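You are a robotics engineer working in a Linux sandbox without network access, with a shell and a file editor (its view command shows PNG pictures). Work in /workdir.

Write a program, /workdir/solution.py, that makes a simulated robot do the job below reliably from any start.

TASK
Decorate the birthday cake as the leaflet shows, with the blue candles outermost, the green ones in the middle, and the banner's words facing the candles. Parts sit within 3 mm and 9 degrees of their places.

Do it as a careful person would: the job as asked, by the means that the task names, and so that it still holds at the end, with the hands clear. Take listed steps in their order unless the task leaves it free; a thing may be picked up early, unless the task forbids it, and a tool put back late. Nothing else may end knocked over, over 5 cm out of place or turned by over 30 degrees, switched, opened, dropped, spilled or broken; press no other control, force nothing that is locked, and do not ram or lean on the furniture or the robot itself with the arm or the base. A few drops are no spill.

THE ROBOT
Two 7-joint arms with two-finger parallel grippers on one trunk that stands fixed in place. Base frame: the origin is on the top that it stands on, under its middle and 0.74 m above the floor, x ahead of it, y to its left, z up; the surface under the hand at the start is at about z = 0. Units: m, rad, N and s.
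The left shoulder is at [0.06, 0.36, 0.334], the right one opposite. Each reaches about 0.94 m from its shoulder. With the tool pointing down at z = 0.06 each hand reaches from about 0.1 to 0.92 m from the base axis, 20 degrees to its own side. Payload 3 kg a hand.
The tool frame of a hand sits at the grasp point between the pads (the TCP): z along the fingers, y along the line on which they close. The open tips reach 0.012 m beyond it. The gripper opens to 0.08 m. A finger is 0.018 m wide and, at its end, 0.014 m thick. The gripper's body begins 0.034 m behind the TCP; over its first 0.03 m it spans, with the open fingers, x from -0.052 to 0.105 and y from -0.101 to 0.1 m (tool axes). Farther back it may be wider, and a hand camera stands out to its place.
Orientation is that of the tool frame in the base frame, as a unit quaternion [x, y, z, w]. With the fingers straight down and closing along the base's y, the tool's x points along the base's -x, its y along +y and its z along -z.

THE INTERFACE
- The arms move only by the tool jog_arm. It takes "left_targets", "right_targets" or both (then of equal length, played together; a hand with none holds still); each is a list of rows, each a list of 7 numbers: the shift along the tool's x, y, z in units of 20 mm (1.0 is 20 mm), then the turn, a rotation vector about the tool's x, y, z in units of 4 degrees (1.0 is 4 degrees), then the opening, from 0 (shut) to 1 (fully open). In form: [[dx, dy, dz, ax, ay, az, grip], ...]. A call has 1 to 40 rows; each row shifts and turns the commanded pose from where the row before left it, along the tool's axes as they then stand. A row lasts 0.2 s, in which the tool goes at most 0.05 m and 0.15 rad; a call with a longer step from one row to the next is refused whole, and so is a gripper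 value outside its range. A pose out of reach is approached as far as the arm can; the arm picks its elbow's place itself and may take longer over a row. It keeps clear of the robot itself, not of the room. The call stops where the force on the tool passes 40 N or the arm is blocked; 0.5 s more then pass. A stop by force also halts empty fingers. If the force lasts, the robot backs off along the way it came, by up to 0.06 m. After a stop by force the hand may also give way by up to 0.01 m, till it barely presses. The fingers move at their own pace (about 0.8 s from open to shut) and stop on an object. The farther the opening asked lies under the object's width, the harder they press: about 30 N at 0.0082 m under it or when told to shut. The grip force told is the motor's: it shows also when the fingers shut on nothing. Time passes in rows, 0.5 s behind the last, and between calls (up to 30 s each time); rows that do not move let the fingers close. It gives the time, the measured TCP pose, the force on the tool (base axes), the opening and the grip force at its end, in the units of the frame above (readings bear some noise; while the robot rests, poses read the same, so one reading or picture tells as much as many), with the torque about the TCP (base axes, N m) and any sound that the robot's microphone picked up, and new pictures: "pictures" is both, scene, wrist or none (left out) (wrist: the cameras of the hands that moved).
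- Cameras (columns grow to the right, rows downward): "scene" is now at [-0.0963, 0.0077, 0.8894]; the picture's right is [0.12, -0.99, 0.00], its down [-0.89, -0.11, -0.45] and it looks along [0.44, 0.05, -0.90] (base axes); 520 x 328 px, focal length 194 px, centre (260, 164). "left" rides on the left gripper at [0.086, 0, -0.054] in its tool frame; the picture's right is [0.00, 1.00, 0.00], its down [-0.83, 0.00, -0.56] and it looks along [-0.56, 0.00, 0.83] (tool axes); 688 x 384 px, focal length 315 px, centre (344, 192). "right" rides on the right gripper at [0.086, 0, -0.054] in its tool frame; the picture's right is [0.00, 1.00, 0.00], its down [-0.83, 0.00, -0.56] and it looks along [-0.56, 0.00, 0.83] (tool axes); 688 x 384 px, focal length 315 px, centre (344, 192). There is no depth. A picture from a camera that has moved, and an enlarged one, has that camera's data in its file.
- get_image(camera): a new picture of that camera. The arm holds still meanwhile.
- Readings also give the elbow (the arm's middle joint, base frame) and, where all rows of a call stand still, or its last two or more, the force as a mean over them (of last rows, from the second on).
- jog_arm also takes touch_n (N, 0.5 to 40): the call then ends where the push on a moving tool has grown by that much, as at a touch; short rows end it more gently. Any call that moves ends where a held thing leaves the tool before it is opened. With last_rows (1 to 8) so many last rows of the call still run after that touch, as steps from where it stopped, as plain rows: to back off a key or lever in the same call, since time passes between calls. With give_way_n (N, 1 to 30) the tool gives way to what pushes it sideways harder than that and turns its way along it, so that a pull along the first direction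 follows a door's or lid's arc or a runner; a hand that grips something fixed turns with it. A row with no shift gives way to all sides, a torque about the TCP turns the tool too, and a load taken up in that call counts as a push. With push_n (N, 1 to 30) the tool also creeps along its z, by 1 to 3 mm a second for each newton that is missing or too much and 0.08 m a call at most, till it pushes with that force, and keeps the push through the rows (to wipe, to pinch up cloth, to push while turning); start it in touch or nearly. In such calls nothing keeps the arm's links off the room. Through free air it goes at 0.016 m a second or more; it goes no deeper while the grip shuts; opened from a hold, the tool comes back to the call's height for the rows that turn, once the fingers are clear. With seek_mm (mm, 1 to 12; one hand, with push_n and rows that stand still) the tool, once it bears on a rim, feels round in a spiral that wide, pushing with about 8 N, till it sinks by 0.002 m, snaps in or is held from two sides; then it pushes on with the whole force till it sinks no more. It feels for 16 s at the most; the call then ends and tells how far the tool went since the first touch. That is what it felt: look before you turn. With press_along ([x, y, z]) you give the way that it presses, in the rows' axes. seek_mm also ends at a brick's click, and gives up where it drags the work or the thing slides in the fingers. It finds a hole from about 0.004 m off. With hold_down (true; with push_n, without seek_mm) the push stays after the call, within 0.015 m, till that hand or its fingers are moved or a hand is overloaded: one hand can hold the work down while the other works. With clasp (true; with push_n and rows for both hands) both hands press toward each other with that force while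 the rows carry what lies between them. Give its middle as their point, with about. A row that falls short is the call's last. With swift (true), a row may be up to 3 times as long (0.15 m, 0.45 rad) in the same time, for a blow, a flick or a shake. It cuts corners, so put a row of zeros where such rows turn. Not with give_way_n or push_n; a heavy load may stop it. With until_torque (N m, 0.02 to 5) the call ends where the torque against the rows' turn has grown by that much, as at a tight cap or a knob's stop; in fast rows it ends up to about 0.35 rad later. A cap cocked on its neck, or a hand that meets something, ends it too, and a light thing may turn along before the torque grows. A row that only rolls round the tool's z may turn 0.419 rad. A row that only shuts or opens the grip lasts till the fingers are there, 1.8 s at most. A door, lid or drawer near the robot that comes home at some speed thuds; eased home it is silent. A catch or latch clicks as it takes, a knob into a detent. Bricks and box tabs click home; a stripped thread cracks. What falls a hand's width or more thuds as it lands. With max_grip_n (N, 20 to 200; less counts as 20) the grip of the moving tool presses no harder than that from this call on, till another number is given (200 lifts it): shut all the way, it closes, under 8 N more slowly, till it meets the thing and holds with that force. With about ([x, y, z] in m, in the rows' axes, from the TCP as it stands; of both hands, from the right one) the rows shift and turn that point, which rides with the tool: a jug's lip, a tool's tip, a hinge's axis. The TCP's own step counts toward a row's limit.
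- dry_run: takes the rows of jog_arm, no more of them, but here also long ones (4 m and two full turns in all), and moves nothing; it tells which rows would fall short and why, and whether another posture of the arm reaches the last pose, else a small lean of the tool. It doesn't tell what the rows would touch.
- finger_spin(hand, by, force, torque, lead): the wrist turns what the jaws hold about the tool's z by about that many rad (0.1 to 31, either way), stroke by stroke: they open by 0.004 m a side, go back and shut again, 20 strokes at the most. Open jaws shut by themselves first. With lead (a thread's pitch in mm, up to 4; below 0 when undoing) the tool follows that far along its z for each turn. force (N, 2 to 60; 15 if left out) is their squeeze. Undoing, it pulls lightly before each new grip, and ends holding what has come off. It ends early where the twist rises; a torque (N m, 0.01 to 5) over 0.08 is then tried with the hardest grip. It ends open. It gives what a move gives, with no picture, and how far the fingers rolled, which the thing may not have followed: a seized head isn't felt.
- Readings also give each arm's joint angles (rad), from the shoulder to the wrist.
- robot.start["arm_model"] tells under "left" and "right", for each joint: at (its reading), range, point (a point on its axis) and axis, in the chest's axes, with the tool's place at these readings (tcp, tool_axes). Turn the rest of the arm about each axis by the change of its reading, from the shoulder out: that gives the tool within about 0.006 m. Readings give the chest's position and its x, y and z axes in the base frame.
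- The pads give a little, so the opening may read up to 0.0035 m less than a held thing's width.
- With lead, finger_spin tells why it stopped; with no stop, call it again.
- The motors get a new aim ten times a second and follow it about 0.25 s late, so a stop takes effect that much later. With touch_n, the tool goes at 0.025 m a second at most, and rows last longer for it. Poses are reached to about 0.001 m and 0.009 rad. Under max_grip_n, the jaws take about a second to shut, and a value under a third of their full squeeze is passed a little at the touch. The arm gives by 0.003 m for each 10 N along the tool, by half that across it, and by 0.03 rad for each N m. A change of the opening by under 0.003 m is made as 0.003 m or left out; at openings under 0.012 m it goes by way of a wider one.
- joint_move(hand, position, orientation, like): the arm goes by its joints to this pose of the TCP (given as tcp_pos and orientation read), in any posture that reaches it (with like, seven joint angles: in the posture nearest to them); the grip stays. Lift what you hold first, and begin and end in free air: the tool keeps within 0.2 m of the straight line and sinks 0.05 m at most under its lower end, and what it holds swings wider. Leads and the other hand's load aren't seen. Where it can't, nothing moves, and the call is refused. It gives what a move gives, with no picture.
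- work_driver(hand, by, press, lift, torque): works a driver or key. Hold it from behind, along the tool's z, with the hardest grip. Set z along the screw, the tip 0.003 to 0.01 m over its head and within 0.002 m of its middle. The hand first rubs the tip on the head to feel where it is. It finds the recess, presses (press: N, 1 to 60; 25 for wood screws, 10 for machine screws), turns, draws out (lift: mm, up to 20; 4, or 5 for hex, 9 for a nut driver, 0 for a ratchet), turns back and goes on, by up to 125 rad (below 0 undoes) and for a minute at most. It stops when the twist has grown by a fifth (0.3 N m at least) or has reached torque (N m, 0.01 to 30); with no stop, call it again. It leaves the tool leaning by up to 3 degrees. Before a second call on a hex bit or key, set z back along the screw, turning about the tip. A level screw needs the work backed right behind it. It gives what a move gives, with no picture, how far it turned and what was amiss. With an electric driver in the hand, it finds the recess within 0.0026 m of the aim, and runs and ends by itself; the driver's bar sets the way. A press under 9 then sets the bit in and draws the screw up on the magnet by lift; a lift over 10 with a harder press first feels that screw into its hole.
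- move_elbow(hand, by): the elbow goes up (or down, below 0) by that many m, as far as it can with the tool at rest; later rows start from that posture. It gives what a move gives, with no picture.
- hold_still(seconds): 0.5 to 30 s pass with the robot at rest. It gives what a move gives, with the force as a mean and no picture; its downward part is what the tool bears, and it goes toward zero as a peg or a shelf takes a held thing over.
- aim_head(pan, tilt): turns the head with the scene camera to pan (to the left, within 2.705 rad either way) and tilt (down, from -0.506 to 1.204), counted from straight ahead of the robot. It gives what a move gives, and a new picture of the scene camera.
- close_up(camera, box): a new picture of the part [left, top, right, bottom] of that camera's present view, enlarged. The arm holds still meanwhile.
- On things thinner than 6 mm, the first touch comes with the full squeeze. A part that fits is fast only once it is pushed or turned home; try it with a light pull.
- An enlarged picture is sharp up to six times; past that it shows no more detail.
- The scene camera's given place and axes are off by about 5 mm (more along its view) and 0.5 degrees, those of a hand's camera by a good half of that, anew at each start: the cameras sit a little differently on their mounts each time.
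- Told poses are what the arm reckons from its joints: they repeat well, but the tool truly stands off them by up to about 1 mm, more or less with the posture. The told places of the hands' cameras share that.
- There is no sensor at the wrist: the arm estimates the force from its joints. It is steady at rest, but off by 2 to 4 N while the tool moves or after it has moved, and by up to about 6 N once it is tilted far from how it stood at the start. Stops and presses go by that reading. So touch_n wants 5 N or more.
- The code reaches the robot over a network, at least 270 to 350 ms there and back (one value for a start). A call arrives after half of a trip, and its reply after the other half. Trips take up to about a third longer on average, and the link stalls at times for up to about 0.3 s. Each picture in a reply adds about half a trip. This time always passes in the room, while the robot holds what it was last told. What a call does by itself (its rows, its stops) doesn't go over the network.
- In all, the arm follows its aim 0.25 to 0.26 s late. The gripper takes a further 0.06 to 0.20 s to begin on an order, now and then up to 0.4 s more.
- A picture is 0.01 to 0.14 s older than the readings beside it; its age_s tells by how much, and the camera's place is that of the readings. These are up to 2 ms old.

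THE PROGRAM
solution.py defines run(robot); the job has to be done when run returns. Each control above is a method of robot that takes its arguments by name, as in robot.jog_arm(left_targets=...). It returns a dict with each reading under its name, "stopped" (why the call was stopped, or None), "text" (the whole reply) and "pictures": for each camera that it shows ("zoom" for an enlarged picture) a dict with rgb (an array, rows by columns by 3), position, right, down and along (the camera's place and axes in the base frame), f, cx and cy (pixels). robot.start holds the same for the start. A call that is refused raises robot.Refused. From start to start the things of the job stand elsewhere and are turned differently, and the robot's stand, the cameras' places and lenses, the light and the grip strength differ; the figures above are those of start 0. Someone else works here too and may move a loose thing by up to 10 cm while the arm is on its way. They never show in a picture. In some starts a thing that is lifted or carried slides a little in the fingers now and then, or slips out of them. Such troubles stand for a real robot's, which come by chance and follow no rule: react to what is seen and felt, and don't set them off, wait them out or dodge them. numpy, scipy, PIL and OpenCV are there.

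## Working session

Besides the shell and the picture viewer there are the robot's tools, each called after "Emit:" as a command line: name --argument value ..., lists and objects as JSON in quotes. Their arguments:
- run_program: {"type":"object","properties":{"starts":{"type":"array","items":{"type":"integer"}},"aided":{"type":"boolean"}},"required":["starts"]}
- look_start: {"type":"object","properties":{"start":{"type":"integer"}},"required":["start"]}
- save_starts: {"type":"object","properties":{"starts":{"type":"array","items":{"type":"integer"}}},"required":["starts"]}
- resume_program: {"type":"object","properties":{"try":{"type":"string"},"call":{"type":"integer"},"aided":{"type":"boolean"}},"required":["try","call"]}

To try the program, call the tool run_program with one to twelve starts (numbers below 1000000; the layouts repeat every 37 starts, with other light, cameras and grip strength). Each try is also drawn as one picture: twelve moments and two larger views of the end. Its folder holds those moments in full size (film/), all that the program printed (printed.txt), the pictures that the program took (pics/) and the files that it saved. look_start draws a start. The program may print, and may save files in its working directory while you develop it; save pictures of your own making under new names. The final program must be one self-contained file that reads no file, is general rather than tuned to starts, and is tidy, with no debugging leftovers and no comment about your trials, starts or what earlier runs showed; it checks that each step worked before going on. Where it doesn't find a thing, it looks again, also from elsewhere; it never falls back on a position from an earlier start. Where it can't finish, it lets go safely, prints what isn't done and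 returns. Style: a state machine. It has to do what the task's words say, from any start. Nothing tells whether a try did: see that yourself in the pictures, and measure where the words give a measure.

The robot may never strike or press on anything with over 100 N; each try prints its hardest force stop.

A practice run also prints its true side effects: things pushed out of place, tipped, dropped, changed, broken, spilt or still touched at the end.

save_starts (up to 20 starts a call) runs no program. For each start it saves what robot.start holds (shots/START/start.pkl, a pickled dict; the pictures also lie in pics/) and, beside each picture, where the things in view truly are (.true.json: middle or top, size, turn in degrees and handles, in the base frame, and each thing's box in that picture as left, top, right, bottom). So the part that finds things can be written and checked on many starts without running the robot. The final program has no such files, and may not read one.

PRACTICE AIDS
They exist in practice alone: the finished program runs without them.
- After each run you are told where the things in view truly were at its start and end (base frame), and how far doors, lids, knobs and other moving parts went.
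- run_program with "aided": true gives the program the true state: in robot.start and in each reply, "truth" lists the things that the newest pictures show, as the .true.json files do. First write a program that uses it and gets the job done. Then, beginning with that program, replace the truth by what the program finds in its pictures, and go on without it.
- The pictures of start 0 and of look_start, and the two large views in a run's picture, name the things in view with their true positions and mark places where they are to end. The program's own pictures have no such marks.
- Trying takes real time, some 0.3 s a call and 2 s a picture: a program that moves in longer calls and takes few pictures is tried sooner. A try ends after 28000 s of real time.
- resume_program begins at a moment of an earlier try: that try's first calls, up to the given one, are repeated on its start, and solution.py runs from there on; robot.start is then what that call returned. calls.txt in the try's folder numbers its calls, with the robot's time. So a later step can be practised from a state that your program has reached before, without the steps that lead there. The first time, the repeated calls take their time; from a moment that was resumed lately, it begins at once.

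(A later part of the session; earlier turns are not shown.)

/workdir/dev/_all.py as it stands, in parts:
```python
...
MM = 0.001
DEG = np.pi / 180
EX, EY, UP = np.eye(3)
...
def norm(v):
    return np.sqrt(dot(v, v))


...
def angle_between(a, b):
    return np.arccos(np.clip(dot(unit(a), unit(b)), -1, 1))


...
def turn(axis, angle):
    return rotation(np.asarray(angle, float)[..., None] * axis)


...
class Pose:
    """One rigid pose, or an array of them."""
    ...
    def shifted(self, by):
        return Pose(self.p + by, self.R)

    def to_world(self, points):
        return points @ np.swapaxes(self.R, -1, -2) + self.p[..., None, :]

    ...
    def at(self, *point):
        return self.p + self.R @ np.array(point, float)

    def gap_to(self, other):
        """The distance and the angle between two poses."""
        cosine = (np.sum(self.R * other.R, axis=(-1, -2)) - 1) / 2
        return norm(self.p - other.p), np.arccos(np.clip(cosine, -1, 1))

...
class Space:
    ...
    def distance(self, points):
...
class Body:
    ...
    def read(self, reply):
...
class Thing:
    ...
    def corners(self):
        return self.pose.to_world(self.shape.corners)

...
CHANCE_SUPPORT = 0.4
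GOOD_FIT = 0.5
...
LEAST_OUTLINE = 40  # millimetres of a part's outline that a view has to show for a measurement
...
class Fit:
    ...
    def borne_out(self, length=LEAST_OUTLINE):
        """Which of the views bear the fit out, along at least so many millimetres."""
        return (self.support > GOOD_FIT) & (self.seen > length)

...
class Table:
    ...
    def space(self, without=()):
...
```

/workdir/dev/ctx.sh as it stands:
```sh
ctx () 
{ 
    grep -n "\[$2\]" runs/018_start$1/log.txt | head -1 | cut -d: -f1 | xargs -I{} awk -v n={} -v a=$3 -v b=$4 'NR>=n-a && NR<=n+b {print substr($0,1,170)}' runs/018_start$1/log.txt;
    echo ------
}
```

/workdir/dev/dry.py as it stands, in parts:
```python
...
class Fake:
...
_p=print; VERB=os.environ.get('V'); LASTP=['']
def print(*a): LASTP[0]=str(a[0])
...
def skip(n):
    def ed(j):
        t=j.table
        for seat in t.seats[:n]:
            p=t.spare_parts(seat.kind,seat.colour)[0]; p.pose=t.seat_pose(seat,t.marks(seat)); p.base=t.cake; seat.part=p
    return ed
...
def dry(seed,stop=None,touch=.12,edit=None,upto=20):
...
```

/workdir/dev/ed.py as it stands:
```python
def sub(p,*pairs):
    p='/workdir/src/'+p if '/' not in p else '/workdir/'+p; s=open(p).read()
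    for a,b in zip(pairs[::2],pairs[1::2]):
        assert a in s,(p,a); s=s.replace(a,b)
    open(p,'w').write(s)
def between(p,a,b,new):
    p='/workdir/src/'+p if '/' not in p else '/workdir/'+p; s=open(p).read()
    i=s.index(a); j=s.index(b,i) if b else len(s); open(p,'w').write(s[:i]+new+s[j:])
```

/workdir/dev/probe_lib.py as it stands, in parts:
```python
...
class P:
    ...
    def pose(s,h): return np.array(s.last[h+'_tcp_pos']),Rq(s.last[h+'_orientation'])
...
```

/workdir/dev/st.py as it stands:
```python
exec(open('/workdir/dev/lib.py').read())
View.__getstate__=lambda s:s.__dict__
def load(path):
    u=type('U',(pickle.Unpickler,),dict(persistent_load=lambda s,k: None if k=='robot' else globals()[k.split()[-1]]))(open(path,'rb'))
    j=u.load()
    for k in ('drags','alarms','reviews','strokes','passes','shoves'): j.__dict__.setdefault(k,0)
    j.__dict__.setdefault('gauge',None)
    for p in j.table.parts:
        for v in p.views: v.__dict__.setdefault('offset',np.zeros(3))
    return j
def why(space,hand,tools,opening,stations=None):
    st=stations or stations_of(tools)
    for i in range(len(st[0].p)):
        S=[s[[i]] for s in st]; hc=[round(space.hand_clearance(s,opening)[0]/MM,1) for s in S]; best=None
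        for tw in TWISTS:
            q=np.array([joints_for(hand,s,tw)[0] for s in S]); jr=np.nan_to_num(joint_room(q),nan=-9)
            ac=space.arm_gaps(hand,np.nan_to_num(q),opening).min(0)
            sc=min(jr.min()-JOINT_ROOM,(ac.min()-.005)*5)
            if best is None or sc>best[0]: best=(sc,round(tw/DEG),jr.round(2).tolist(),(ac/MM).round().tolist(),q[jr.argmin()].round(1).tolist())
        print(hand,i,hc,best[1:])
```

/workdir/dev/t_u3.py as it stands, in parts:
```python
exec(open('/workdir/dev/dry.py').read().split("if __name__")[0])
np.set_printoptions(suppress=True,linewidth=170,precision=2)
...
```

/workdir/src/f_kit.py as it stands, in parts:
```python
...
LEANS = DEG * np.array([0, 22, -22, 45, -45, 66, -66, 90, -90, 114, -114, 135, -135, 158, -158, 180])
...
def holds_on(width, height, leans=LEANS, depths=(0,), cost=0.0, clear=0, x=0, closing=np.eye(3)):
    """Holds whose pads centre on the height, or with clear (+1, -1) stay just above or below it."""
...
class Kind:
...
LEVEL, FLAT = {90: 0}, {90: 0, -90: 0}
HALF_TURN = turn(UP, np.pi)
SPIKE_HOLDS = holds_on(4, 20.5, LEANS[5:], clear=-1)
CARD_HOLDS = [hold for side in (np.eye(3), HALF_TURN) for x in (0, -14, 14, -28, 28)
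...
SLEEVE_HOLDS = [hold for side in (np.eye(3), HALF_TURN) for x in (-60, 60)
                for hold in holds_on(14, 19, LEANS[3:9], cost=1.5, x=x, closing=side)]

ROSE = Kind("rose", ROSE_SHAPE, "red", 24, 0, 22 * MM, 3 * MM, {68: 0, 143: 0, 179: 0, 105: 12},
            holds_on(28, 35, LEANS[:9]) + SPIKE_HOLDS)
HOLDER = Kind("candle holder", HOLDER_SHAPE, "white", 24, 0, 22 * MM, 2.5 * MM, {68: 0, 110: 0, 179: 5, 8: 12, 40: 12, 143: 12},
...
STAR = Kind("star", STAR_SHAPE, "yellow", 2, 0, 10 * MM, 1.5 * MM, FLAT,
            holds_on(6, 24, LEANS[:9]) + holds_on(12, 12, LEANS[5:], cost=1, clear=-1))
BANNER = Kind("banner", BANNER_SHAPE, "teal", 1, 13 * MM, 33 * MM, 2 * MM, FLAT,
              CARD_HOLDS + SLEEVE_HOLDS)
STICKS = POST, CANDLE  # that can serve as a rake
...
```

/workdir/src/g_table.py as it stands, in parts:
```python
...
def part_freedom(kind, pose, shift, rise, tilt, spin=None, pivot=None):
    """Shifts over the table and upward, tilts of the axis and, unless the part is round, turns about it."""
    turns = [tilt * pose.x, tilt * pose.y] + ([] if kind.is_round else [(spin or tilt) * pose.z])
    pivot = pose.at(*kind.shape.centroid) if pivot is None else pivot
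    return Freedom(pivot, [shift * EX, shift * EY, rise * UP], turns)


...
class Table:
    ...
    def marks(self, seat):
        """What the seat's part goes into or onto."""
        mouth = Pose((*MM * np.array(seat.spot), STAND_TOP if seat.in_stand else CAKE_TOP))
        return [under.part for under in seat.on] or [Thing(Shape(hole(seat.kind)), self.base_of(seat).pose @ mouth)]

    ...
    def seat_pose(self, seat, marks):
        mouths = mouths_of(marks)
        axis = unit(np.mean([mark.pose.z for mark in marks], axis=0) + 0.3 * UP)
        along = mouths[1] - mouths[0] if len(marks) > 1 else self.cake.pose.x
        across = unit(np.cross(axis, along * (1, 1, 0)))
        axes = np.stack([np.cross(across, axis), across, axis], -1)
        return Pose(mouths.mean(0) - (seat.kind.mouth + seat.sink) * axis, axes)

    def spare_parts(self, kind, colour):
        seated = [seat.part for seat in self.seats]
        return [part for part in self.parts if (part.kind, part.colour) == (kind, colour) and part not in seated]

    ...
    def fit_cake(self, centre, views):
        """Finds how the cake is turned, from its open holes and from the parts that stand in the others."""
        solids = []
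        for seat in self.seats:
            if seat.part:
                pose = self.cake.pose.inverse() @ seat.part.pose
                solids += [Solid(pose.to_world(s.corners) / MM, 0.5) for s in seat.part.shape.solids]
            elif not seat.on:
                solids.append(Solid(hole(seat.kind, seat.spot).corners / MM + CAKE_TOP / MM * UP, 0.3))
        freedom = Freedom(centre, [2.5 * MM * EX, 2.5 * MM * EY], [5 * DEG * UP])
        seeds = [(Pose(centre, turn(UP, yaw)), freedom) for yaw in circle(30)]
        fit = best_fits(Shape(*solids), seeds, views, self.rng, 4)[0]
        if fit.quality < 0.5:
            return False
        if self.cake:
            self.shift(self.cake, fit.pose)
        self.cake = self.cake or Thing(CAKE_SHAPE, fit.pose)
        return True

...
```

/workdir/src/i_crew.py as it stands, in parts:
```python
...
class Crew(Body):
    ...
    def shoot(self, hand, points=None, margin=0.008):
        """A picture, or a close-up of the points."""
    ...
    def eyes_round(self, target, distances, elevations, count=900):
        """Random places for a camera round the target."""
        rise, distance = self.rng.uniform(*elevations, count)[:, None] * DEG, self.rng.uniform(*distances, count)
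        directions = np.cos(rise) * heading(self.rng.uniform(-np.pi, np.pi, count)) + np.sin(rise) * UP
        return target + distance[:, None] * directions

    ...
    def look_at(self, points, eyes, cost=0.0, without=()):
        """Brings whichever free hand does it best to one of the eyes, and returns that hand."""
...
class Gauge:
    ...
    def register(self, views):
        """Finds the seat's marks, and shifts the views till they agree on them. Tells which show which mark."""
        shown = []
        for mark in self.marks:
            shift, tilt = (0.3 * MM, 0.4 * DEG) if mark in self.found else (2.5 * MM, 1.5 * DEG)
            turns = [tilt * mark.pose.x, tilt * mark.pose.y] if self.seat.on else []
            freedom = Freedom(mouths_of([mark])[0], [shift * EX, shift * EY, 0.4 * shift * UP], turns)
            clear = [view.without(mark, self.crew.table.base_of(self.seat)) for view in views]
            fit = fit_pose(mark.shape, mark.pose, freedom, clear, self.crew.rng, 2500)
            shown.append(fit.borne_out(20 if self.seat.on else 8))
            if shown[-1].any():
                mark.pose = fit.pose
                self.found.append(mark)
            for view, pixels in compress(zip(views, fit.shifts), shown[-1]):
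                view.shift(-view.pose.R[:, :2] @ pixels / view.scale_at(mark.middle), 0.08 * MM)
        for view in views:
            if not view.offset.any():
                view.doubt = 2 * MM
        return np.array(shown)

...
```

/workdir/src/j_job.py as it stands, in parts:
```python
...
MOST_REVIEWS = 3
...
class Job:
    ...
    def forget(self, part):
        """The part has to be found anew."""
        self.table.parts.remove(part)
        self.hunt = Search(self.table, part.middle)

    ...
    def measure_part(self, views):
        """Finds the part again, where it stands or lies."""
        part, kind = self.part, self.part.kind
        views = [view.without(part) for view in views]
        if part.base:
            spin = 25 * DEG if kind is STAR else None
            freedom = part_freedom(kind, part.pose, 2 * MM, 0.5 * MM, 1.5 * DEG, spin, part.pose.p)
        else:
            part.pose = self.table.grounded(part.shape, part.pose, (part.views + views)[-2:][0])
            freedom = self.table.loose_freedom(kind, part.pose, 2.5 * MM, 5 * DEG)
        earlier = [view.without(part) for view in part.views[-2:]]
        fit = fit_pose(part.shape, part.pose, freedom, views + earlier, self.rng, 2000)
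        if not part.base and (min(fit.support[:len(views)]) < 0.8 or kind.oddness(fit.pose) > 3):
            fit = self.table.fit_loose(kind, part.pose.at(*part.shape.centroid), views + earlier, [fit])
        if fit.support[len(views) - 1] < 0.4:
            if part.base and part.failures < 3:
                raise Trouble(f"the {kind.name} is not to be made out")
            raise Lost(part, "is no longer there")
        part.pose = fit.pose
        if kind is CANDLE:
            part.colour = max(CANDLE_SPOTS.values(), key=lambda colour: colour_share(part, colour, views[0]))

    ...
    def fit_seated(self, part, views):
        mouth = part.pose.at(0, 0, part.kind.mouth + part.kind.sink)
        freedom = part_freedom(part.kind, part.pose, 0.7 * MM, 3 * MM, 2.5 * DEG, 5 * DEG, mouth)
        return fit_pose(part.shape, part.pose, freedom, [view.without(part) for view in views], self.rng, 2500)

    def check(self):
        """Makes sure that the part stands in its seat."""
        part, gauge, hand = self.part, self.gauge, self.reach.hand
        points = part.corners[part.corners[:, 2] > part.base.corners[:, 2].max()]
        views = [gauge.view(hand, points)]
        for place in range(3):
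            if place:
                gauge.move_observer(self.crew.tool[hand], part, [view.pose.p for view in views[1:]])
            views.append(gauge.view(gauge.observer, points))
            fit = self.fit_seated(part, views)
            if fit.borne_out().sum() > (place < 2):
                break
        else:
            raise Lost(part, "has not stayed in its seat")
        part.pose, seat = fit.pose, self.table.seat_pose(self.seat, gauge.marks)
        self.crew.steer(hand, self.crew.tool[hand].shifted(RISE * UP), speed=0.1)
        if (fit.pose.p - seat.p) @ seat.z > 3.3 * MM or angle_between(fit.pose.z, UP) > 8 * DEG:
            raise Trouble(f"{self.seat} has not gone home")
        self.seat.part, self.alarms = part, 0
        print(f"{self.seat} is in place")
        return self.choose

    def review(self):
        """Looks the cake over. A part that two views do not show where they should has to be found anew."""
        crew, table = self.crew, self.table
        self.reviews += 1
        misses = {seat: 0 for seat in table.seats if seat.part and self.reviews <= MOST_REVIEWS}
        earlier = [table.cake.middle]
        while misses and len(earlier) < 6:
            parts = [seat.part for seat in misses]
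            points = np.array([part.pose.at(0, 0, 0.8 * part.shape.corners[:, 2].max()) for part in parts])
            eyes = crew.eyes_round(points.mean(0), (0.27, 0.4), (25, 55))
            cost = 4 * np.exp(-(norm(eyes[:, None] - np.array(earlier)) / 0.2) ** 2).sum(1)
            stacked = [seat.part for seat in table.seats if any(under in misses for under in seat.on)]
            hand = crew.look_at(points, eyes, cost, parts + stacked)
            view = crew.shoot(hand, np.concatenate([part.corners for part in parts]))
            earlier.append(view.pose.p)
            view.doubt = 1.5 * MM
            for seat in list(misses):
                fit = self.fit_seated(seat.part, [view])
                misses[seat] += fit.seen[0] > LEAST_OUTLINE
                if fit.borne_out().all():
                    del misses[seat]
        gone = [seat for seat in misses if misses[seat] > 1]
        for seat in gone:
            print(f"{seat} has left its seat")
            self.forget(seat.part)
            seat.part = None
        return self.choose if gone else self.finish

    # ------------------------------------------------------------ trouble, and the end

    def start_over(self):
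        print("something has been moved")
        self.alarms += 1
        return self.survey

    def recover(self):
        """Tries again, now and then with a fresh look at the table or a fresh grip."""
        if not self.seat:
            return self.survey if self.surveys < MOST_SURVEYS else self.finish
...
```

```bash
cd /workdir; source dev/ctx.sh; ctx 42 441 22 14 | cut -c1-190; echo; grep -n "does not come to rest" -B22 runs/018_start41/log.txt | cut -c1-190 | head -30
```

```text
    [421] move right [ 343.6 -262.5  254.5] dq=0.01 open=15.8 
  fit#137 register post q=0.66 sup=[0.0, 0.66] seen=[0, 54] strain=1.5 d=[ 1.4  1.3 -0.6] rot=0.0 at=[ 252.1 -195.8  122.6] tilt=1.1
  fit#138 measure_held star q=0.49 sup=[0.41, 0.55] seen=[100, 114] strain=4.1 d=[ 0.4  2.2 -0.5] rot=7.0 at=[ 250.5 -194.4  287.9] tilt=1.9
  fit#139 measure_held star q=0.51 sup=[0.45, 0.55] seen=[102, 116] strain=3.3 d=[ 0.5  2.1 -0.5] rot=7.0 at=[ 250.7 -194.4  287.9] tilt=3.9
    [426] jog left n=5 d=[-61.9  -1.9 -24.1] g=0.0 open=11.2 F=[-1.2 -1.2  0.9] 
  fit#140 register post q=0.89 sup=[0.84, 0.94] seen=[21, 21] strain=0.9 d=[ 0.1 -0.  -0. ] rot=0.0 at=[ 252.2 -195.8  122.5] tilt=1.0
  fit#141 measure_held star q=0.64 sup=[0.53, 0.75] seen=[102, 100] strain=4.1 d=[-0.1 -0.7  1.1] rot=7.5 at=[ 252.9 -198.3  222.7] tilt=1.0
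    [429] jog left n=2 d=[-0.4 -0.  -1.7] g=0.0 open=11.2 F=[-2.1 -0.5  1.7] 
  fit#142 register post q=0.93 sup=[0.92, 0.95] seen=[24, 22] strain=0.7 d=[ 0.1 -0.1  0. ] rot=0.0 at=[ 252.3 -196.   122.6] tilt=1.0
  fit#143 measure_held star q=0.61 sup=[0.47, 0.75] seen=[103, 106] strain=1.8 d=[-0.1  0.  -0.3] rot=0.0 at=[ 252.3 -197.1  221.4] tilt=1.4
  fit#144 measure_held star q=0.61 sup=[0.47, 0.75] seen=[103, 106] strain=1.8 d=[-0.1  0.  -0.3] rot=0.0 at=[ 252.3 -197.1  221.4] tilt=1.4
    [432] move right [ 300.3 -294.3  256.1] dq=0.02 open=15.8 
  fit#145 register post q=0.90 sup=[0.92, 0.95, 0.87] seen=[24, 22, 40] strain=0.9 d=[-0. -0.  0.] rot=0.0 at=[ 252.3 -196.   122.6] tilt=1.0
  fit#146 measure_held star q=0.62 sup=[0.49, 0.72, 0.66] seen=[103, 106, 88] strain=2.1 d=[-0.2 -0.   0.2] rot=0.0 at=[ 252.2 -197.   221.5] tilt=1.4
== insert call=433 t=874 real=2240 cpu=219 pics=175 seat=the yellow star at (60, 48) mm
    [434] jog left n=1 d=[-2.5 -0.7 -0.4] g=0.0 open=11.2 F=[-2.8 -0.6  1. ] 
    [435] jog left n=1 d=[-0.4  0.4  0.3] g=0.0 open=11.2 F=[-2.4 -1.3  1.3] 
    [436] jog left n=1 d=[-0.   0.3 -0.9] g=0.0 open=11.2 F=[-3.1 -1.3  1.7] 
    [437] jog left n=7 d=[-5.7 -0.3 -2.4] g=0.0 open=11.2 F=[-1.4 -1.2  0.8] 
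    [438] jog left n=3 d=[-4.3 -0.3 -2.3] g=0.0 open=11.2 F=[-2.1 -1.2  4.8] 
    [439] jog left n=1 d=[-1.5 -0.2 -0.7] g=0.0 open=11.2 F=[-1.4  0.7  4.9] 
    [440] jog left n=1 d=[0. 0. 0.] g=22.0 open=22.3 F=[-1.8 -0.6  1.6] 
    [441] jog left n=4 d=[ -0.    0.1 -50. ] g=22.0 open=22.3 F=[-1.6 -1.7 -0.7] stopped in row 4 (left hand): the arm was blocked (hand on something outside); the comman
== check call=441 t=888 real=2272 cpu=219 pics=175 seat=the yellow star at (60, 48) mm
  fit#147 fit_seated star q=0.59 sup=[0.66, 0.53] seen=[121, 119] strain=4.6 d=[ 2.6  0.5 -1.4] rot=12.4 at=[ 255.3 -197.4  205.1] tilt=9.2
the yellow star at (60, 48) mm has not gone home
!! TROUBLE
== recover call=443 t=888 real=2278 cpu=220 pics=177 seat=the yellow star at (60, 48) mm
== choose call=443 t=888 real=2278 cpu=220 pics=177 seat=the yellow star at (60, 48) mm
== plan call=443 t=888 real=2279 cpu=220 pics=177 seat=the yellow star at (60, 48) mm
== approach call=443 t=888 real=2280 cpu=221 pics=177 seat=the yellow star at (60, 48) mm
  reach right w=6 lean=45 cost=1.5 at=[ 256.5 -195.2  212.4] z=[-0.14, -0.7, -0.71]
    [444] move left [454.6 112.1 284.7] dq=0.06 open=22.3 
    [445] move left [377.9 558.1 520.5] dq=0.01 open=22.3 
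    [446] move right [ 263.7 -160.3  297.7] dq=0.05 open=15.8 
    [447] jog right n=1 d=[0. 0. 0.] g=16.0 open=15.8 F=[-1.1 -0.5 -0.8] 
  fit#148 measure_part star q=0.67 sup=[0.67] seen=[124] strain=1.0 d=[ 1.2  1.2 -0.1] rot=0.0 at=[ 256.5 -196.2  205.1] tilt=9.9
------

199-== align call=172 t=337 real=908 cpu=119 pics=83 seat=the yellow post at (-60, 48) mm
200-  reach right w=6 lean=22 cost=1.5 at=[ 200.6 -208.   186.8] z=[-0.26, -0.26, -0.93]
201-    [173] move left [406.3 543.6 501.1] dq=0.01 open=16.4 
202-    [174] move right [ 200.6 -208.   266.8] dq=0.01 open=5.6 
203-    [175] move left [604.7 261.1 460.7] dq=0.02 open=16.4 
204-    [176] move left [ 537.9 -140.   322. ] dq=0.03 open=16.4 
205-    [177] move left [ 389.2 -312.4  219.5] dq=0.01 open=16.4 
206-  fit#58 register hole q=0.92 sup=[0.95, 0.9] seen=[21, 17] strain=2.0 d=[ 1.1 -4.   0.2] rot=0.0 at=[ 200.1 -213.3   86.2] tilt=0.0
207-  fit#59 measure_held post q=0.94 sup=[0.96, 0.9] seen=[32, 22] strain=0.8 d=[ 1.9  2.5 -0.2] rot=2.5 at=[ 200.8 -207.   204.7] tilt=2.6
208-    [182] jog right n=3 d=[12.8  3.8 35.3] g=0.0 open=5.6 F=[1.8 0.  0.5] 
209-  fit#60 register hole q=0.93 sup=[0.96, 0.89] seen=[21, 17] strain=1.0 d=[0.1 0.1 0. ] rot=0.0 at=[ 200.1 -213.3   86.2] tilt=0.0
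210-  fit#61 measure_held post q=0.93 sup=[0.96, 0.91] seen=[25, 27] strain=0.7 d=[-0.   0.3  0.2] rot=0.0 at=[ 201.1 -209.1  196. ] tilt=1.5
211-    [185] jog right n=2 d=[ 9.6  2.1 27.3] g=0.0 open=5.6 F=[ 1.9 -0.1  0.4] 
212-  fit#62 register hole q=0.94 sup=[0.95, 0.92] seen=[21, 17] strain=0.3 d=[-0.  0. -0.] rot=0.0 at=[ 200.1 -213.2   86.2] tilt=0.0
213-  fit#63 measure_held post q=0.95 sup=[0.97, 0.93] seen=[24, 27] strain=0.4 d=[-0.   0.1 -0.1] rot=0.0 at=[ 201.  -208.9  195.9] tilt=1.4
214-    [188] jog right n=2 d=[ 9.5  2.3 27.2] g=0.0 open=5.6 F=[1.7 0.  0.4] 
215-  fit#64 register hole q=0.93 sup=[0.95, 0.91] seen=[21, 17] strain=0.1 d=[-0. -0.  0.] rot=0.0 at=[ 200.1 -213.2   86.2] tilt=0.0
216-  fit#65 measure_held post q=0.94 sup=[0.96, 0.92] seen=[24, 27] strain=0.3 d=[-0.   0.1  0.1] rot=0.0 at=[ 201.  -208.9  195.9] tilt=1.3
217-    [191] jog right n=2 d=[ 9.4  2.3 27.2] g=0.0 open=5.6 F=[ 1.8 -0.1  0.4] 
218-  fit#66 register hole q=0.94 sup=[0.95, 0.92] seen=[21, 17] strain=0.1 d=[-0.  0. -0.] rot=0.0 at=[ 200.1 -213.2   86.2] tilt=0.0
219-  fit#67 measure_held post q=0.94 sup=[0.96, 0.93] seen=[24, 27] strain=0.3 d=[0.  0.1 0.1] rot=0.0 at=[ 201.  -208.8  195.9] tilt=1.3
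220-    [194] jog right n=2 d=[ 9.4  2.3 27.3] g=0.0 open=5.6 F=[ 1.8 -0.1  0.2] 
221:the post does not come to rest over its seat
```

```bash
cd /workdir; for s in 37 38 39 41 42 43 44 47 49 51 52 53; do echo "$s: $(tail -1 runs/018_start$s/printed.txt | cut -c1-520)"; done; ls runs | grep -v "^018\|^019\|^02" | tr '\n' ' '
```

```text
37: done 19 t=2239 real=5979 cpu=652 ['397:the seat of the white candle holder at (-50.2, -50.2) mm is not to be made out', '431:the seat of the white candle holder at (-50.2, -50.2) mm is not to be made out', '447:the seat of the white candle holder at (-50.2, -50.2) mm is not to be made out', '454:the holes in the cake are not to be made out', '525:the seat of the white candle holder at (-50.2, -50.2) mm is not to be made out', '541:the seat of the white candle holder at (-50.2, -50.2) mm is not to be made out', '559
38: done 10 t=1689 real=4956 cpu=668 ['205:the right camera gets no view of the seat', '275:the left hand did not get hold of the banner', '304:the seat of the teal banner at (0, 48) mm is not to be made out', '388:the star is not to be made out in the fingers', '459:the seat of the white candle holder at (-68.6, -18.4) mm is not to be made out', '484:the seat of the white candle holder at (-68.6, -18.4) mm is not to be made out', '567:the seat of the white candle holder at (-50.2, -50.2) mm is not to be made out', '59
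39: done 20 t=1777 real=4588 cpu=516 ['315:the right arm finds no way', '454:the seat of the white candle holder at (-18.4, -68.6) mm is not to be made out']
41: done 8 t=3871 real=9874 cpu=1728 ['194:the post does not come to rest over its seat', '457:the candle holder is no longer there', '1024:no hand gets at the candle holder', '1115:no hand gets at the candle holder', '1220:no hand gets at the candle holder', '1309:no hand gets at the candle holder', '1350:the seat of the green candle in the stand is not to be made out', '1369:the seat of the green candle in the stand is not to be made out', '1396:no hand gets at the candle holder', '1396:no hand gets at the candle hol
42: done 20 t=2104 real=5544 cpu=626 ['443:the yellow star at (60, 48) mm has not gone home', '478:the left arm finds no way', '711:the left camera gets no view of the seat', '729:the seat of the white candle holder at (50.2, -50.2) mm is not to be made out', '797:the seat of the white candle holder at (68.6, -18.4) mm is not to be made out']
43: done 20 t=2202 real=5734 cpu=751 ['250:the seat of the teal banner at (0, 48) mm is not to be made out', '400:the left arm finds no way', '405:the left arm finds no way', '410:the left arm finds no way', '422:the left arm finds no way', '442:the candle holder is no longer there', '742:no camera gets a view', '752:a part is not to be found', '770:no camera gets a view']
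44: done 20 t=1893 real=5029 cpu=703 ['366:the left arm finds no way', '369:the left arm finds no way', '470:the right arm finds no way']
47: done 9 t=1394 real=3885 cpu=454 ['52:the right camera gets no view of the seat', '182:the right camera gets no view of the seat', '417:the seat of the white candle holder at (-50.2, -50.2) mm is not to be made out', '444:the seat of the white candle holder at (-50.2, -50.2) mm is not to be made out', '461:the seat of the white candle holder at (-50.2, -50.2) mm is not to be made out', '469:the holes in the cake are not to be made out', '526:the seat of the white candle holder at (-50.2, -50.2) mm is not to be made 
49: done 8 t=3937 real=10294 cpu=1814 ['96:the rose is no longer there', '466:the left hand did not get hold of the candle holder', '549:the left hand did not get hold of the candle holder', '1010:no hand gets at the candle holder', '1016:the holes in the cake are not to be made out', '1098:the candle does not go in', '1120:no hand gets at the candle holder', '1209:no hand gets at the candle holder', '1298:no hand gets at the candle holder', '1303:the holes in the cake are not to be made out', '1354:no hand gets at the
51: done 19 t=2021 real=5135 cpu=604 ['264:the seat of the teal banner at (0, 48) mm is not to be made out', '871:no camera gets a view', '871:no camera gets a view', '882:no camera gets a view', '890:a part is not to be found', '904:no camera gets a view', '906:no camera gets a view', '909:a part is not to be found', '919:no camera gets a view', '919:no camera gets a view', '923:no camera gets a view', '925:no camera gets a view']
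52: done 12 t=1604 real=4340 cpu=459 ['335:the left hand did not get hold of the candle holder', '491:the left arm was stopped on its way: stopped (left hand): the force on the tool passed its limit at 40 N (the readings are from after the stop); the commanded pose is now the measured one', '517:the seat of the white candle holder at (18.4, -68.6) mm is not to be made out', '615:the seat of the white candle holder at (50.2, -50.2) mm is not to be made out', '631:the seat of the white candle holder at (50.2, -50.2) mm i
53: done 20 t=1849 real=5009 cpu=588 ['616:the left arm finds no way', '763:the left arm finds no way']
002_start1 003_start1 004_start1 005_start13 005_start2 005_start8 006_start2 007_start0 007_start11 007_start13 007_start16 007_start17 007_start18 007_start19 007_start3 007_start4 007_start6 007_start8 007_start9 008_start3 008_start4 009_start3 009_start4 010_start3 011_start3 012_start3 012_start4 013_start0 013_start1 013_start2 013_start3 013_start4 013_start5 013_start6 013_start8 014_start2 015_start0 016_start0 017_start0 017_start1 017_start11 017_start13 017_start18 017_start2 017_start3 017_start4 017_start5 017_start6 017_start8 017_start9 
```

```bash
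cd /workdir; grep -h -E "fit_cake|MOVED.*cake'|MOVED.*birthday cake" runs/018_start{37,38,47,52,49,41}/log.txt | cut -c1-170 | awk 'NR<=60'
```

```text
  fit#3 fit_cake hole q=0.87 sup=[0.87] seen=[191] strain=0.9 d=[0. 0. 0.] rot=0.0 at=[341.4  41.1  86. ] tilt=0.0
    MOVED [355] birthday cake [351.  41.  47.] -91.0 -> [361.  45.  47.] -96.0
  fit#157 fit_cake hole q=0.47 sup=[0.47] seen=[990] strain=0.4 d=[0. 0. 0.] rot=0.0 at=[354.3  47.7 135. ] tilt=0.0
  fit#190 fit_cake hole q=0.39 sup=[0.39] seen=[1055] strain=2.5 d=[0. 0. 0.] rot=0.0 at=[355.1  47.9 135. ] tilt=0.0
  fit#226 fit_cake hole q=0.51 sup=[0.51] seen=[981] strain=2.1 d=[0. 0. 0.] rot=0.0 at=[356.7  48.9 135. ] tilt=0.0
  fit#3 fit_cake hole q=0.62 sup=[0.62] seen=[191] strain=1.0 d=[0. 0. 0.] rot=0.0 at=[331.  -56.1  86. ] tilt=0.0
    MOVED [272] birthday cake [323. -55.  47.] 92.0 -> [323. -55.  45.] 92.0
  fit#246 fit_cake hole q=0.50 sup=[0.5] seen=[1094] strain=2.2 d=[0. 0. 0.] rot=0.0 at=[329.7 -58.9 131.8] tilt=0.0
  fit#3 fit_cake hole q=0.85 sup=[0.85] seen=[190] strain=0.9 d=[0. 0. 0.] rot=0.0 at=[ 377.9 -210.3   86. ] tilt=0.0
    MOVED [409] birthday cake [ 389. -209.   47.] -87.0 -> [ 362. -236.   47.] -85.0
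    MOVED [410] birthday cake [ 362. -236.   47.] -85.0 -> [ 348. -249.   47.] -84.0
  fit#157 fit_cake hole q=0.41 sup=[0.41] seen=[1191] strain=0.4 d=[0. 0. 0.] rot=0.0 at=[ 339.2 -247.4  135.4] tilt=0.0
  fit#185 fit_cake hole q=0.42 sup=[0.42] seen=[1222] strain=2.6 d=[0. 0. 0.] rot=0.0 at=[ 340.4 -248.   135.4] tilt=0.0
  fit#3 fit_cake hole q=0.90 sup=[0.9] seen=[189] strain=0.4 d=[0. 0. 0.] rot=0.0 at=[ 388.5 -107.9   86. ] tilt=0.0
    MOVED [493] birthday cake [ 386. -118.   47.] 179.0 -> [ 402. -124.   47.] -173.0
  fit#206 fit_cake hole q=0.42 sup=[0.42] seen=[1394] strain=1.7 d=[0. 0. 0.] rot=0.0 at=[ 402.8 -114.   135.3] tilt=0.0
  fit#229 fit_cake hole q=0.44 sup=[0.44] seen=[1438] strain=1.3 d=[0. 0. 0.] rot=0.0 at=[ 403.5 -113.8  135.3] tilt=0.0
  fit#3 fit_cake hole q=0.66 sup=[0.66] seen=[190] strain=1.3 d=[0. 0. 0.] rot=0.0 at=[ 260.2 -219.3   86. ] tilt=0.0
  fit#306 fit_cake hole q=0.33 sup=[0.33] seen=[1181] strain=1.5 d=[0. 0. 0.] rot=0.0 at=[ 259.7 -217.   135.3] tilt=0.0
  fit#389 fit_cake hole q=0.34 sup=[0.34] seen=[1306] strain=1.3 d=[0. 0. 0.] rot=0.0 at=[ 259.9 -216.4  135.3] tilt=0.0
  fit#3 fit_cake hole q=0.82 sup=[0.82] seen=[190] strain=0.9 d=[0. 0. 0.] rot=0.0 at=[ 259.4 -266.8   86. ] tilt=0.0
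  fit#332 fit_cake hole q=0.52 sup=[0.52] seen=[1093] strain=4.3 d=[0. 0. 0.] rot=0.0 at=[ 260.  -264.1  136.1] tilt=0.0
  fit#394 fit_cake hole q=0.52 sup=[0.52] seen=[1282] strain=3.2 d=[0. 0. 0.] rot=0.0 at=[ 259.9 -263.   136.1] tilt=0.0
```

```bash
cd /workdir; cat dev/ed.py; cat > /tmp/e1.py <<'E'
exec(open('/workdir/dev/ed.py').read())
sub('g_table.py','''        if fit.quality < 0.5:
            return False
        if self.cake:''','''        if fit.quality < (0.3 if self.cake else GOOD_FIT):
            return False
        if self.cake:''')
sub('g_table.py','''    def spare_parts(self, kind, colour):''','''    def is_home(self, seat, marks, pose):
        """Whether a part that stands in the seat at this pose is far enough in, upright and turned the right way."""
        home = self.seat_pose(seat, marks)
        angle = angle_between(pose.z, UP) if seat.kind.is_round else (home @ seat.kind.spins).gap_to(pose)[1].min()
        return (pose.p - home.p) @ home.z < 3.3 * MM and angle < 8 * DEG

    def stacked_on(self, seats):
        return [seat.part for seat in self.seats if seat.part and any(under in seats for under in seat.on)]

    def spare_parts(self, kind, colour):''')
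sub('i_crew.py','fit.borne_out(20 if self.seat.on else 8)','fit.borne_out(18 if self.seat.on else 6.5)')
sub('j_job.py','''        freedom = part_freedom(part.kind, part.pose, 0.7 * MM, 3 * MM, 2.5 * DEG, 5 * DEG, mouth)
''','''        spin = (18 if part.kind is STAR else 3) * DEG
        freedom = part_freedom(part.kind, part.pose, 0.7 * MM, 3 * MM, 2.5 * DEG, spin, mouth)
''')
sub('j_job.py','''        part.pose, seat = fit.pose, self.table.seat_pose(self.seat, gauge.marks)
''','''        part.pose = fit.pose
''','''        if (fit.pose.p - seat.p) @ seat.z > 3.3 * MM or angle_between(fit.pose.z, UP) > 8 * DEG:
''','''        if not self.table.is_home(self.seat, gauge.marks, part.pose):
''')
between('j_job.py','    def review(self):','    # ------------------------------------------------------------ trouble','''    def review(self):
        """Looks the cake over from several sides, till each part has shown in its place."""
        crew, table = self.crew, self.table
        self.reviews += 1
        doubts = {seat: [] for seat in table.seats if seat.part and self.reviews <= MOST_REVIEWS}
        earlier = [table.cake.middle]
        while doubts and len(earlier) < 7:
            parts = [seat.part for seat in doubts]
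            points = np.array([part.pose.at(0, 0, 0.8 * part.shape.corners[:, 2].max()) for part in parts])
            eyes = crew.eyes_round(points.mean(0), (0.27, 0.4), (25, 55))
            cost = 4 * np.exp(-(norm(eyes[:, None] - np.array(earlier)) / 0.2) ** 2).sum(1)
            hand = crew.look_at(points, eyes, cost, parts + table.stacked_on(doubts))
            view = crew.shoot(hand, np.concatenate([part.corners for part in parts]))
            earlier.append(view.pose.p)
            view.doubt = 1.5 * MM
            for seat in list(doubts):
                fit = self.fit_seated(seat.part, [view])
                if fit.borne_out().all() and table.is_home(seat, table.marks(seat), fit.pose):
                    del doubts[seat]
                elif fit.seen[0] > LEAST_OUTLINE:
                    doubts[seat].append(view)
        vacated = [self.vacate(seat, views) for seat, views in reversed(doubts.items()) if len(views) > 2]
        return self.choose if any(vacated) else self.finish

    def vacate(self, seat, views):
        """Opens a seat again whose part the views do not show in its place, unless another part rests on it."""
        print(f"{seat} is out of place")
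        if self.table.stacked_on([seat]):
            return False
        part, seat.part = seat.part, None
        fit = self.fit_seated(part, views)
        if fit.quality > CHANCE_SUPPORT:
            part.pose = fit.pose
        else:
            self.forget(part)
        return True

''')
sub('f_kit.py','''HALF_TURN = turn(UP, np.pi)
''','''QUARTER_TURN, HALF_TURN = turn(UP, np.pi / 2), turn(UP, np.pi)
''','''
ROSE = Kind(''','''LYING_BANNER_HOLDS = [hold for side in (90, -90) for x in (-62, 62)
                      for hold in holds_on(12, 19, LEANS[:3], (3,), cost=2, x=x, closing=turn(EX, side * DEG))]
LYING_STAR_HOLDS = holds_on(12, 6.5, LEANS[7:11], (4,), cost=2, clear=-1, closing=QUARTER_TURN)

ROSE = Kind(''','clear=-1))\nBANNER','clear=-1) + LYING_STAR_HOLDS)\nBANNER','CARD_HOLDS + SLEEVE_HOLDS)','CARD_HOLDS + SLEEVE_HOLDS + LYING_BANNER_HOLDS)')
E
python /tmp/e1.py; cat > /tmp/t1.py <<'E'
exec(open('/workdir/dev/lib.py').read())
for k,H in((STAR,LYING_STAR_HOLDS),(BANNER,LYING_BANNER_HOLDS)):
    print(k.name,[h in k.holds for h in H],[(h.tool.p/MM).round(1).tolist() for h in H][:4])
E
python /tmp/t1.py; sed -n 1,80p dev/dry.py
```

```text
def sub(p,*pairs):
    p='/workdir/src/'+p if '/' not in p else '/workdir/'+p; s=open(p).read()
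    for a,b in zip(pairs[::2],pairs[1::2]):
        assert a in s,(p,a); s=s.replace(a,b)
    open(p,'w').write(s)
def between(p,a,b,new):
    p='/workdir/src/'+p if '/' not in p else '/workdir/'+p; s=open(p).read()
    i=s.index(a); j=s.index(b,i) if b else len(s); open(p,'w').write(s[:i]+new+s[j:])
star [True, True, True, True] [[0.0, 7.2, -3.7], [-0.0, -7.2, -3.7], [0.0, 6.6, -6.4], [-0.0, -6.6, -6.4]]
banner [True, True, True, True, True, True, True, True, True, True, True, True] [[-62.0, -6.2, 19.0], [-59.7, -5.8, 19.0], [-64.3, -5.8, 19.0], [62.0, -6.2, 19.0]]
# kinematic dry run of the whole job on made-up layouts: dry.py seed [seed ...]
exec(open('/workdir/dev/st.py').read())
import traceback
TABLES=pickle.load(open('/workdir/dev/tables.pkl','rb'))
def make(seed,touch=0):
    rng=np.random.default_rng(seed); s=seed%100; var=seed//100; D=TABLES[s]
    t=Table(np.random.default_rng(0)); t.cake=Thing(CAKE_SHAPE,Pose(*D['cake'])@Pose(R=turn(UP,np.array(var*np.pi/2))))
    t.stand=Thing(STAND_SHAPE,Pose(*D['stand'])); t.boards=[Thing(RACK_SHAPE if r else BOARD_SHAPE,Pose(*p)) for r,p in D['boards']]
    t.leaflets=[Thing(LEAFLET_SHAPE,Pose(*p)) for p in D['leaflets']]; t.back_wall,t.right_wall=D['walls']
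    t.clutter=[Thing(Shape(block((-c[0]/MM,-c[1]/MM,0),c/MM)),Pose(*p)) for c,p in D['clutter']]
    cols=list(rng.permutation(list(CANDLE_SPOTS.values())))
    t.parts=[Part(k.shape,t.stand.pose@Pose(MM*np.array(at)),k,k.colour or cols.pop(),t.stand) for k,at in STOCK]
    L=list(D['loose'])
    while sum(r for r,_ in L)<3: L.append((True,(np.array([.2,.0,.04]),turn(EY,np.array(2.5)))))
    while len(L)<9: L.append((False,(np.array([.2,.08,.001]),turn(EY,np.array(68*DEG)))))
    for r,p in L:
        k=ROSE if r else HOLDER; pose=Pose(*p); c=pose.at(*k.shape.middle)
        for _ in range(30 if var else 0):
            R=turn(UP,rng.uniform(0,7))@pose.R; new=Pose(c-R@k.shape.middle+rng.normal(size=3)*(.012,.012,0),R); sp=t.space()
            if replace(sp,low=sp.low-UP).distance(new.to_world(k.shape.balls[:,:3])).min()>0 and pose.to_world(k.shape.corners)[:,2].min()<.003: pose=new; break
        t.parts.append(Part(k.shape,pose,k,k.colour))
    return s,t
class Fake:
    class Refused(Exception): pass
    start=pickle.load(open('/workdir/shots/0/start.pkl','rb'))
lean=lambda h: round(np.arctan2(h.tool.z[0],-h.tool.z[2])/DEG) if abs(h.tool.y[1])>.99 else round(angle_between(h.tool.z,-UP)/DEG)+.1
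NOTES=[]; J=[None]
def note(*a): NOTES.append(' '.join(map(str,a))); VERB and _p('   ',*a)
_p=print; VERB=os.environ.get('V'); LASTP=['']
def print(*a): LASTP[0]=str(a[0])
def f_jog(s,hand,*targets,speed=.2,opening=None,**o):
    j=J[0]
    if opening is not None:
        s.grip[hand]=opening; s.opening[hand]=round(opening if opening>0 else (s.load.hold.width if s.holds_part(hand) else j._w)-.0007,4)
    for t in targets:
        line=s.aim[hand].toward(t,np.linspace(0,1,6)); q=joints_for(hand,line,twist_of(hand,s.q[hand]))
        if not (joint_room(q)>0).all(): note('jog out of range',j._state,joint_room(q).min().round(2)); q=np.where(np.isnan(q),s.q[hand],q)
        sp=s.fixed_space([j.part,*j.ignored] if j.part else [])
        if j._state not in('hand_over','prepare'): sp=s.space_beside(OTHER[hand],space=sp)
        c=sp.gaps(hand,q,s.opening[hand])[:4].min()
        if c<-.001 and j._state!='prepare': note('jog clearance',j._state,j.part.kind.name,round(c/MM,1))
        s.q[hand]=q[-1]; s.aim[hand]=s.tool[hand]=t
Body.jog=f_jog
def f_move(s,hand,q,splits=3): s.q[hand]=q; s.aim[hand]=s.tool[hand]=tool_pose(hand,q); J[0]._moves+=1; return True
Body.joint_move=f_move
def f_pic(s,hand,box=None):
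    v=View(s.camera(hand),FOCAL_LENGTH,PICTURE_SIZE/2)
    if box is not None:
        k=688/(box[2]-box[0]); v=View(v.pose,v.f*k,(v.centre-box[:2])*k)
    return v
Body.picture=f_pic
Table.has_moved=lambda *a:False; Table.refit_board=lambda *a:None
def f_fit(shape,pose,freedom,views,rng,count=0):
    seen=[shape.outline(pose,v).lengths.sum() for v in views]; who=sys._getframe(1).f_code.co_name; j=J[0]
    if who=='register' and len(views)>3 or who=='fit_seated' and len(views)>2: note('poor view',who,j._state,j.part.kind.name,np.round(seen),j.reach.hand,round(j.reach.hold.width/MM),lean(j.reach.hold),j.seat.spot)
    if who=='measure_held' and j._fresh:
        j._fresh=False; pose=freedom.apply(pose,rng.normal(size=6)*.5)
    return Fit(pose,np.array([.9*(x>3) for x in seen]),np.array(seen),np.zeros((len(views),2)),0.)
fit_pose=f_fit; colour_share=lambda part,colour,view: float(part.colour==colour)
_grip=Job.grip
def f_grip(s,hand,tool,hold,*a): s._w=hold.width; s._fresh=True; _grip(s,hand,tool,hold,*a)
Job.grip=f_grip; Job.survey=lambda s:s.carry if s.crew.load else s.choose; Job.survey.__name__='survey'
Table.grounded=lambda s,shape,pose,view:pose
def f_search(s):
    s.table.parts.append(s.part); s.part.pose=Table.grounded(s.table,0,s.part.pose,0); return s.choose
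def f_gather(s,hand,view):
    if s._state=='rake':
        p=s._forgot; tip=s.crew.carried().pose.p; d=(tip-p.middle)*(1,1,0); p.pose=p.pose.shifted(.4*d); p.is_stuck=None; s.table.parts.append(p); note('raked',p.kind.name,(p.middle/MM).round()); return
    p=s.part; p.is_stuck=None; p.pose=p.pose.shifted((s.table.ground(p.middle[None])[0]+.0002-p.corners[:,2].min())*UP); p.failures=0; s.table.parts.append(p); note('dragged',p.kind.name,0)
Job.gather=f_gather; _forget=Job.forget
def f_forget(s,p): s._forgot=p; _forget(s,p)
Job.forget=f_forget
f_search.__name__='search'; Job.search=f_search
def skip(n):
    def ed(j):
        t=j.table
        for seat in t.seats[:n]:
            p=t.spare_parts(seat.kind,seat.colour)[0]; p.pose=t.seat_pose(seat,t.marks(seat)); p.base=t.cake; seat.part=p
    return ed
Table.fit_loose=lambda s,k,p,v,r:r[0]
```

```bash
cd /workdir; sed -n 80,140p dev/dry.py; cat dev/dd.sh
```

```text
Table.fit_loose=lambda s,k,p,v,r:r[0]
def dry(seed,stop=None,touch=.12,edit=None,upto=20):
    if isinstance(seed,str):
        j=J[0]=load(f"/workdir/runs/{seed.replace('@','/states/')}_choose.pkl"); t=j.table; s=-1; j.crew.robot=Fake(); j._moves=0; j._fresh=False
        upto=min(upto+sum(x.part is not None for x in t.seats),20)
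        for x in t.seats+t.parts: x.failures=0
    else:
        s,t=make(seed,touch); j=J[0]=Job(Fake()); j.table=j.crew.table=t; j._moves=0; j._fresh=False; j._state='prepare'; j.prepare()
        j.hunt=Search(t,t.boards[0].pose.p)
    NOTES.clear(); state=j.choose; T={}; n={}; tr=[]; t00=time.process_time()
    if edit: edit(j)
    while state:
        j._state=name=state.__name__; t0=time.process_time()
        VERB and _p(name,j.seat,(j.reach.hand,round(j.reach.hold.width/MM),round(angle_between(j.reach.hold.tool.z,-UP)/DEG),round(j.reach.cost,1)) if name in('approach','align') else '')
        nxt=j.step(state); T[name]=T.get(name,0)+time.process_time()-t0; n[name]=n.get(name,0)+1
        if nxt==j.recover:
            tr.append(f'{j.seat.kind.name[:8]}{j.seat.spot}:{name}:{LASTP[0]}'); VERB and _p('!!',LASTP[0])
            if stop and stop in LASTP[0]: return j
        state=nxt
        if len(tr)>8 or upto<20 and j.table.seats[upto-1].part: break
    from collections import Counter
    _p(f'seed {seed} lay {s} yaw {t.cake.pose.yaw/DEG:.0f} done {sum(x.part is not None for x in t.seats)} cpu {time.process_time()-t00:.0f} passes {n.get("hand_over",0)} moves {j._moves}',{k:round(v) for k,v in T.items() if v>8})
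    for k,c in Counter(tr).items(): _p('    T',c,k)
    for k,c in list(Counter(x.split('[')[0] if 'poor' in x else ' '.join(x.split()[:-1]) for x in NOTES).items()): _p('    N',c,k,[x for x in NOTES if x.startswith(k)][0][len(k):])
    return j
if __name__=='__main__':
    for a in sys.argv[1:]:
        a,lo,hi=(a.split(':')+['0','20'])[:3] if a.count(':')!=1 else a.split(':')+['20']
        dry(a if '@' in a else int(a),edit=skip(int(lo)),upto=int(hi))
#!/bin/bash
# dd.sh seeds... : two dry runs at a time
cd /workdir; export OMP_NUM_THREADS=1; mkdir -p /tmp/dry; printf '%s\n' "$@" | xargs -P2 -I{} sh -c 'python dev/dry.py {} > /tmp/dry/{}.txt 2>&1'; for s in "$@"; do tail -n 14 /tmp/dry/$s.txt; done
```

```bash
cd /workdir; cat > dev/t_lie.py <<'E'
import sys; args=sys.argv[1:]; __name__='x'
exec(open('/workdir/dev/dry.py').read())
def lying(n,seed):
    def ed(j):
        skip(n)(j); t=j.table; seat=t.seats[n]; rng=np.random.default_rng(seed)
        for p in t.spare_parts(seat.kind,seat.colour)[1:]: t.parts.remove(p)
        p=t.spare_parts(seat.kind,seat.colour)[0]; sp=t.space([p]); j.hunt.looks=9
        tilt={STAR:97,BANNER:90}.get(p.kind,90)
        while 1:
            R=turn(UP,rng.uniform(0,7))@turn(EX,np.array(rng.choice([-1,1])*tilt*DEG)); pose=Pose(t.cake.pose.p+rng.normal(size=3)*(.15,.2,0),R)
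            pose=pose.shifted(-pose.to_world(p.shape.corners)[:,2].min()*UP)
            if pose.p[0]>.2 and replace(sp,low=sp.low-UP).distance(pose.to_world(p.shape.corners)).min()>.01: break
        p.pose,p.base=pose,None; _p(p.kind.name,(p.middle/MM).round())
    return ed
for a in args:
    s,n=map(int,a.split(':')); dry(s,edit=lying(n,s+n),upto=n+1)
E
export OMP_NUM_THREADS=1; (timeout 500 python dev/t_lie.py 0:5 1:5 2:5 0:6 1:6 2:6 > /tmp/a.txt 2>&1 &  timeout 500 python dev/t_lie.py 0:3 1:3 2:4 0:14 1:15 3:19 > /tmp/b.txt 2>&1; wait); cat /tmp/a.txt /tmp/b.txt | cut -c1-220
```

```text
banner [ 275. -103.    7.]
seed 0 lay 0 yaw -91 done 6 cpu 19 passes 1 moves 9 {}
    N 1 dragged banner  0
banner [508. 217.   7.]
seed 1 lay 1 yaw 92 done 6 cpu 41 passes 1 moves 20 {'align': 10}
    N 3 dragged banner  0
banner [261. 126.   7.]
seed 2 lay 2 yaw 176 done 6 cpu 23 passes 1 moves 12 {}
    N 2 dragged banner  0
star [536. 318.   5.]
seed 0 lay 0 yaw -91 done 7 cpu 12 passes 5 moves 19 {}
    T 4 star(-60, 48):hand_over:the star cannot be passed on
    N 1 dragged star  0
star [219. 153.   5.]
seed 1 lay 1 yaw 92 done 7 cpu 4 passes 1 moves 9 {}
star [235. 335.   5.]
seed 2 lay 2 yaw 176 done 6 cpu 60 passes 8 moves 29 {'plan': 13, 'drag': 25}
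    T 7 star(-60, 48):hand_over:the star cannot be passed on
    T 1 star(-60, 48):align:the star is not to be made out in the fingers
    T 1 star(-60, 48):put_down:there is no free place on the table
    N 8 dragged star  0
post [149. 198.   6.]
seed 0 lay 0 yaw -91 done 4 cpu 33 passes 1 moves 12 {'carry': 15}
post [ 153. -165.    6.]
seed 1 lay 1 yaw 92 done 4 cpu 75 passes 1 moves 18 {'choose': 9, 'carry': 17, 'rake': 38}
    T 1 post(-60, 48):plan:no hand gets at the post
    N 1 raked candle holder [200. 368.   13.]
post [ 249. -287.    6.]
seed 2 lay 2 yaw 176 done 5 cpu 44 passes 1 moves 16 {'choose': 8, 'carry': 17}
    N 3 jog out of range drag  -0.07
    N 1 dragged post  0
candle [192. 140.   4.]
seed 0 lay 0 yaw -91 done 15 cpu 18 passes 1 moves 11 {}
    N 1 poor view fit_seated check candle  [114.  32. 128.] left 8 21.1 (-68.6, -18.4)
candle [ 516. -469.    4.]
seed 1 lay 1 yaw 92 done 16 cpu 27 passes 0 moves 10 {'choose': 13}
    N 1 dragged candle  0
candle [509. 512.   4.]
seed 3 lay 3 yaw 95 done 20 cpu 32 passes 0 moves 17 {'align': 17}
```

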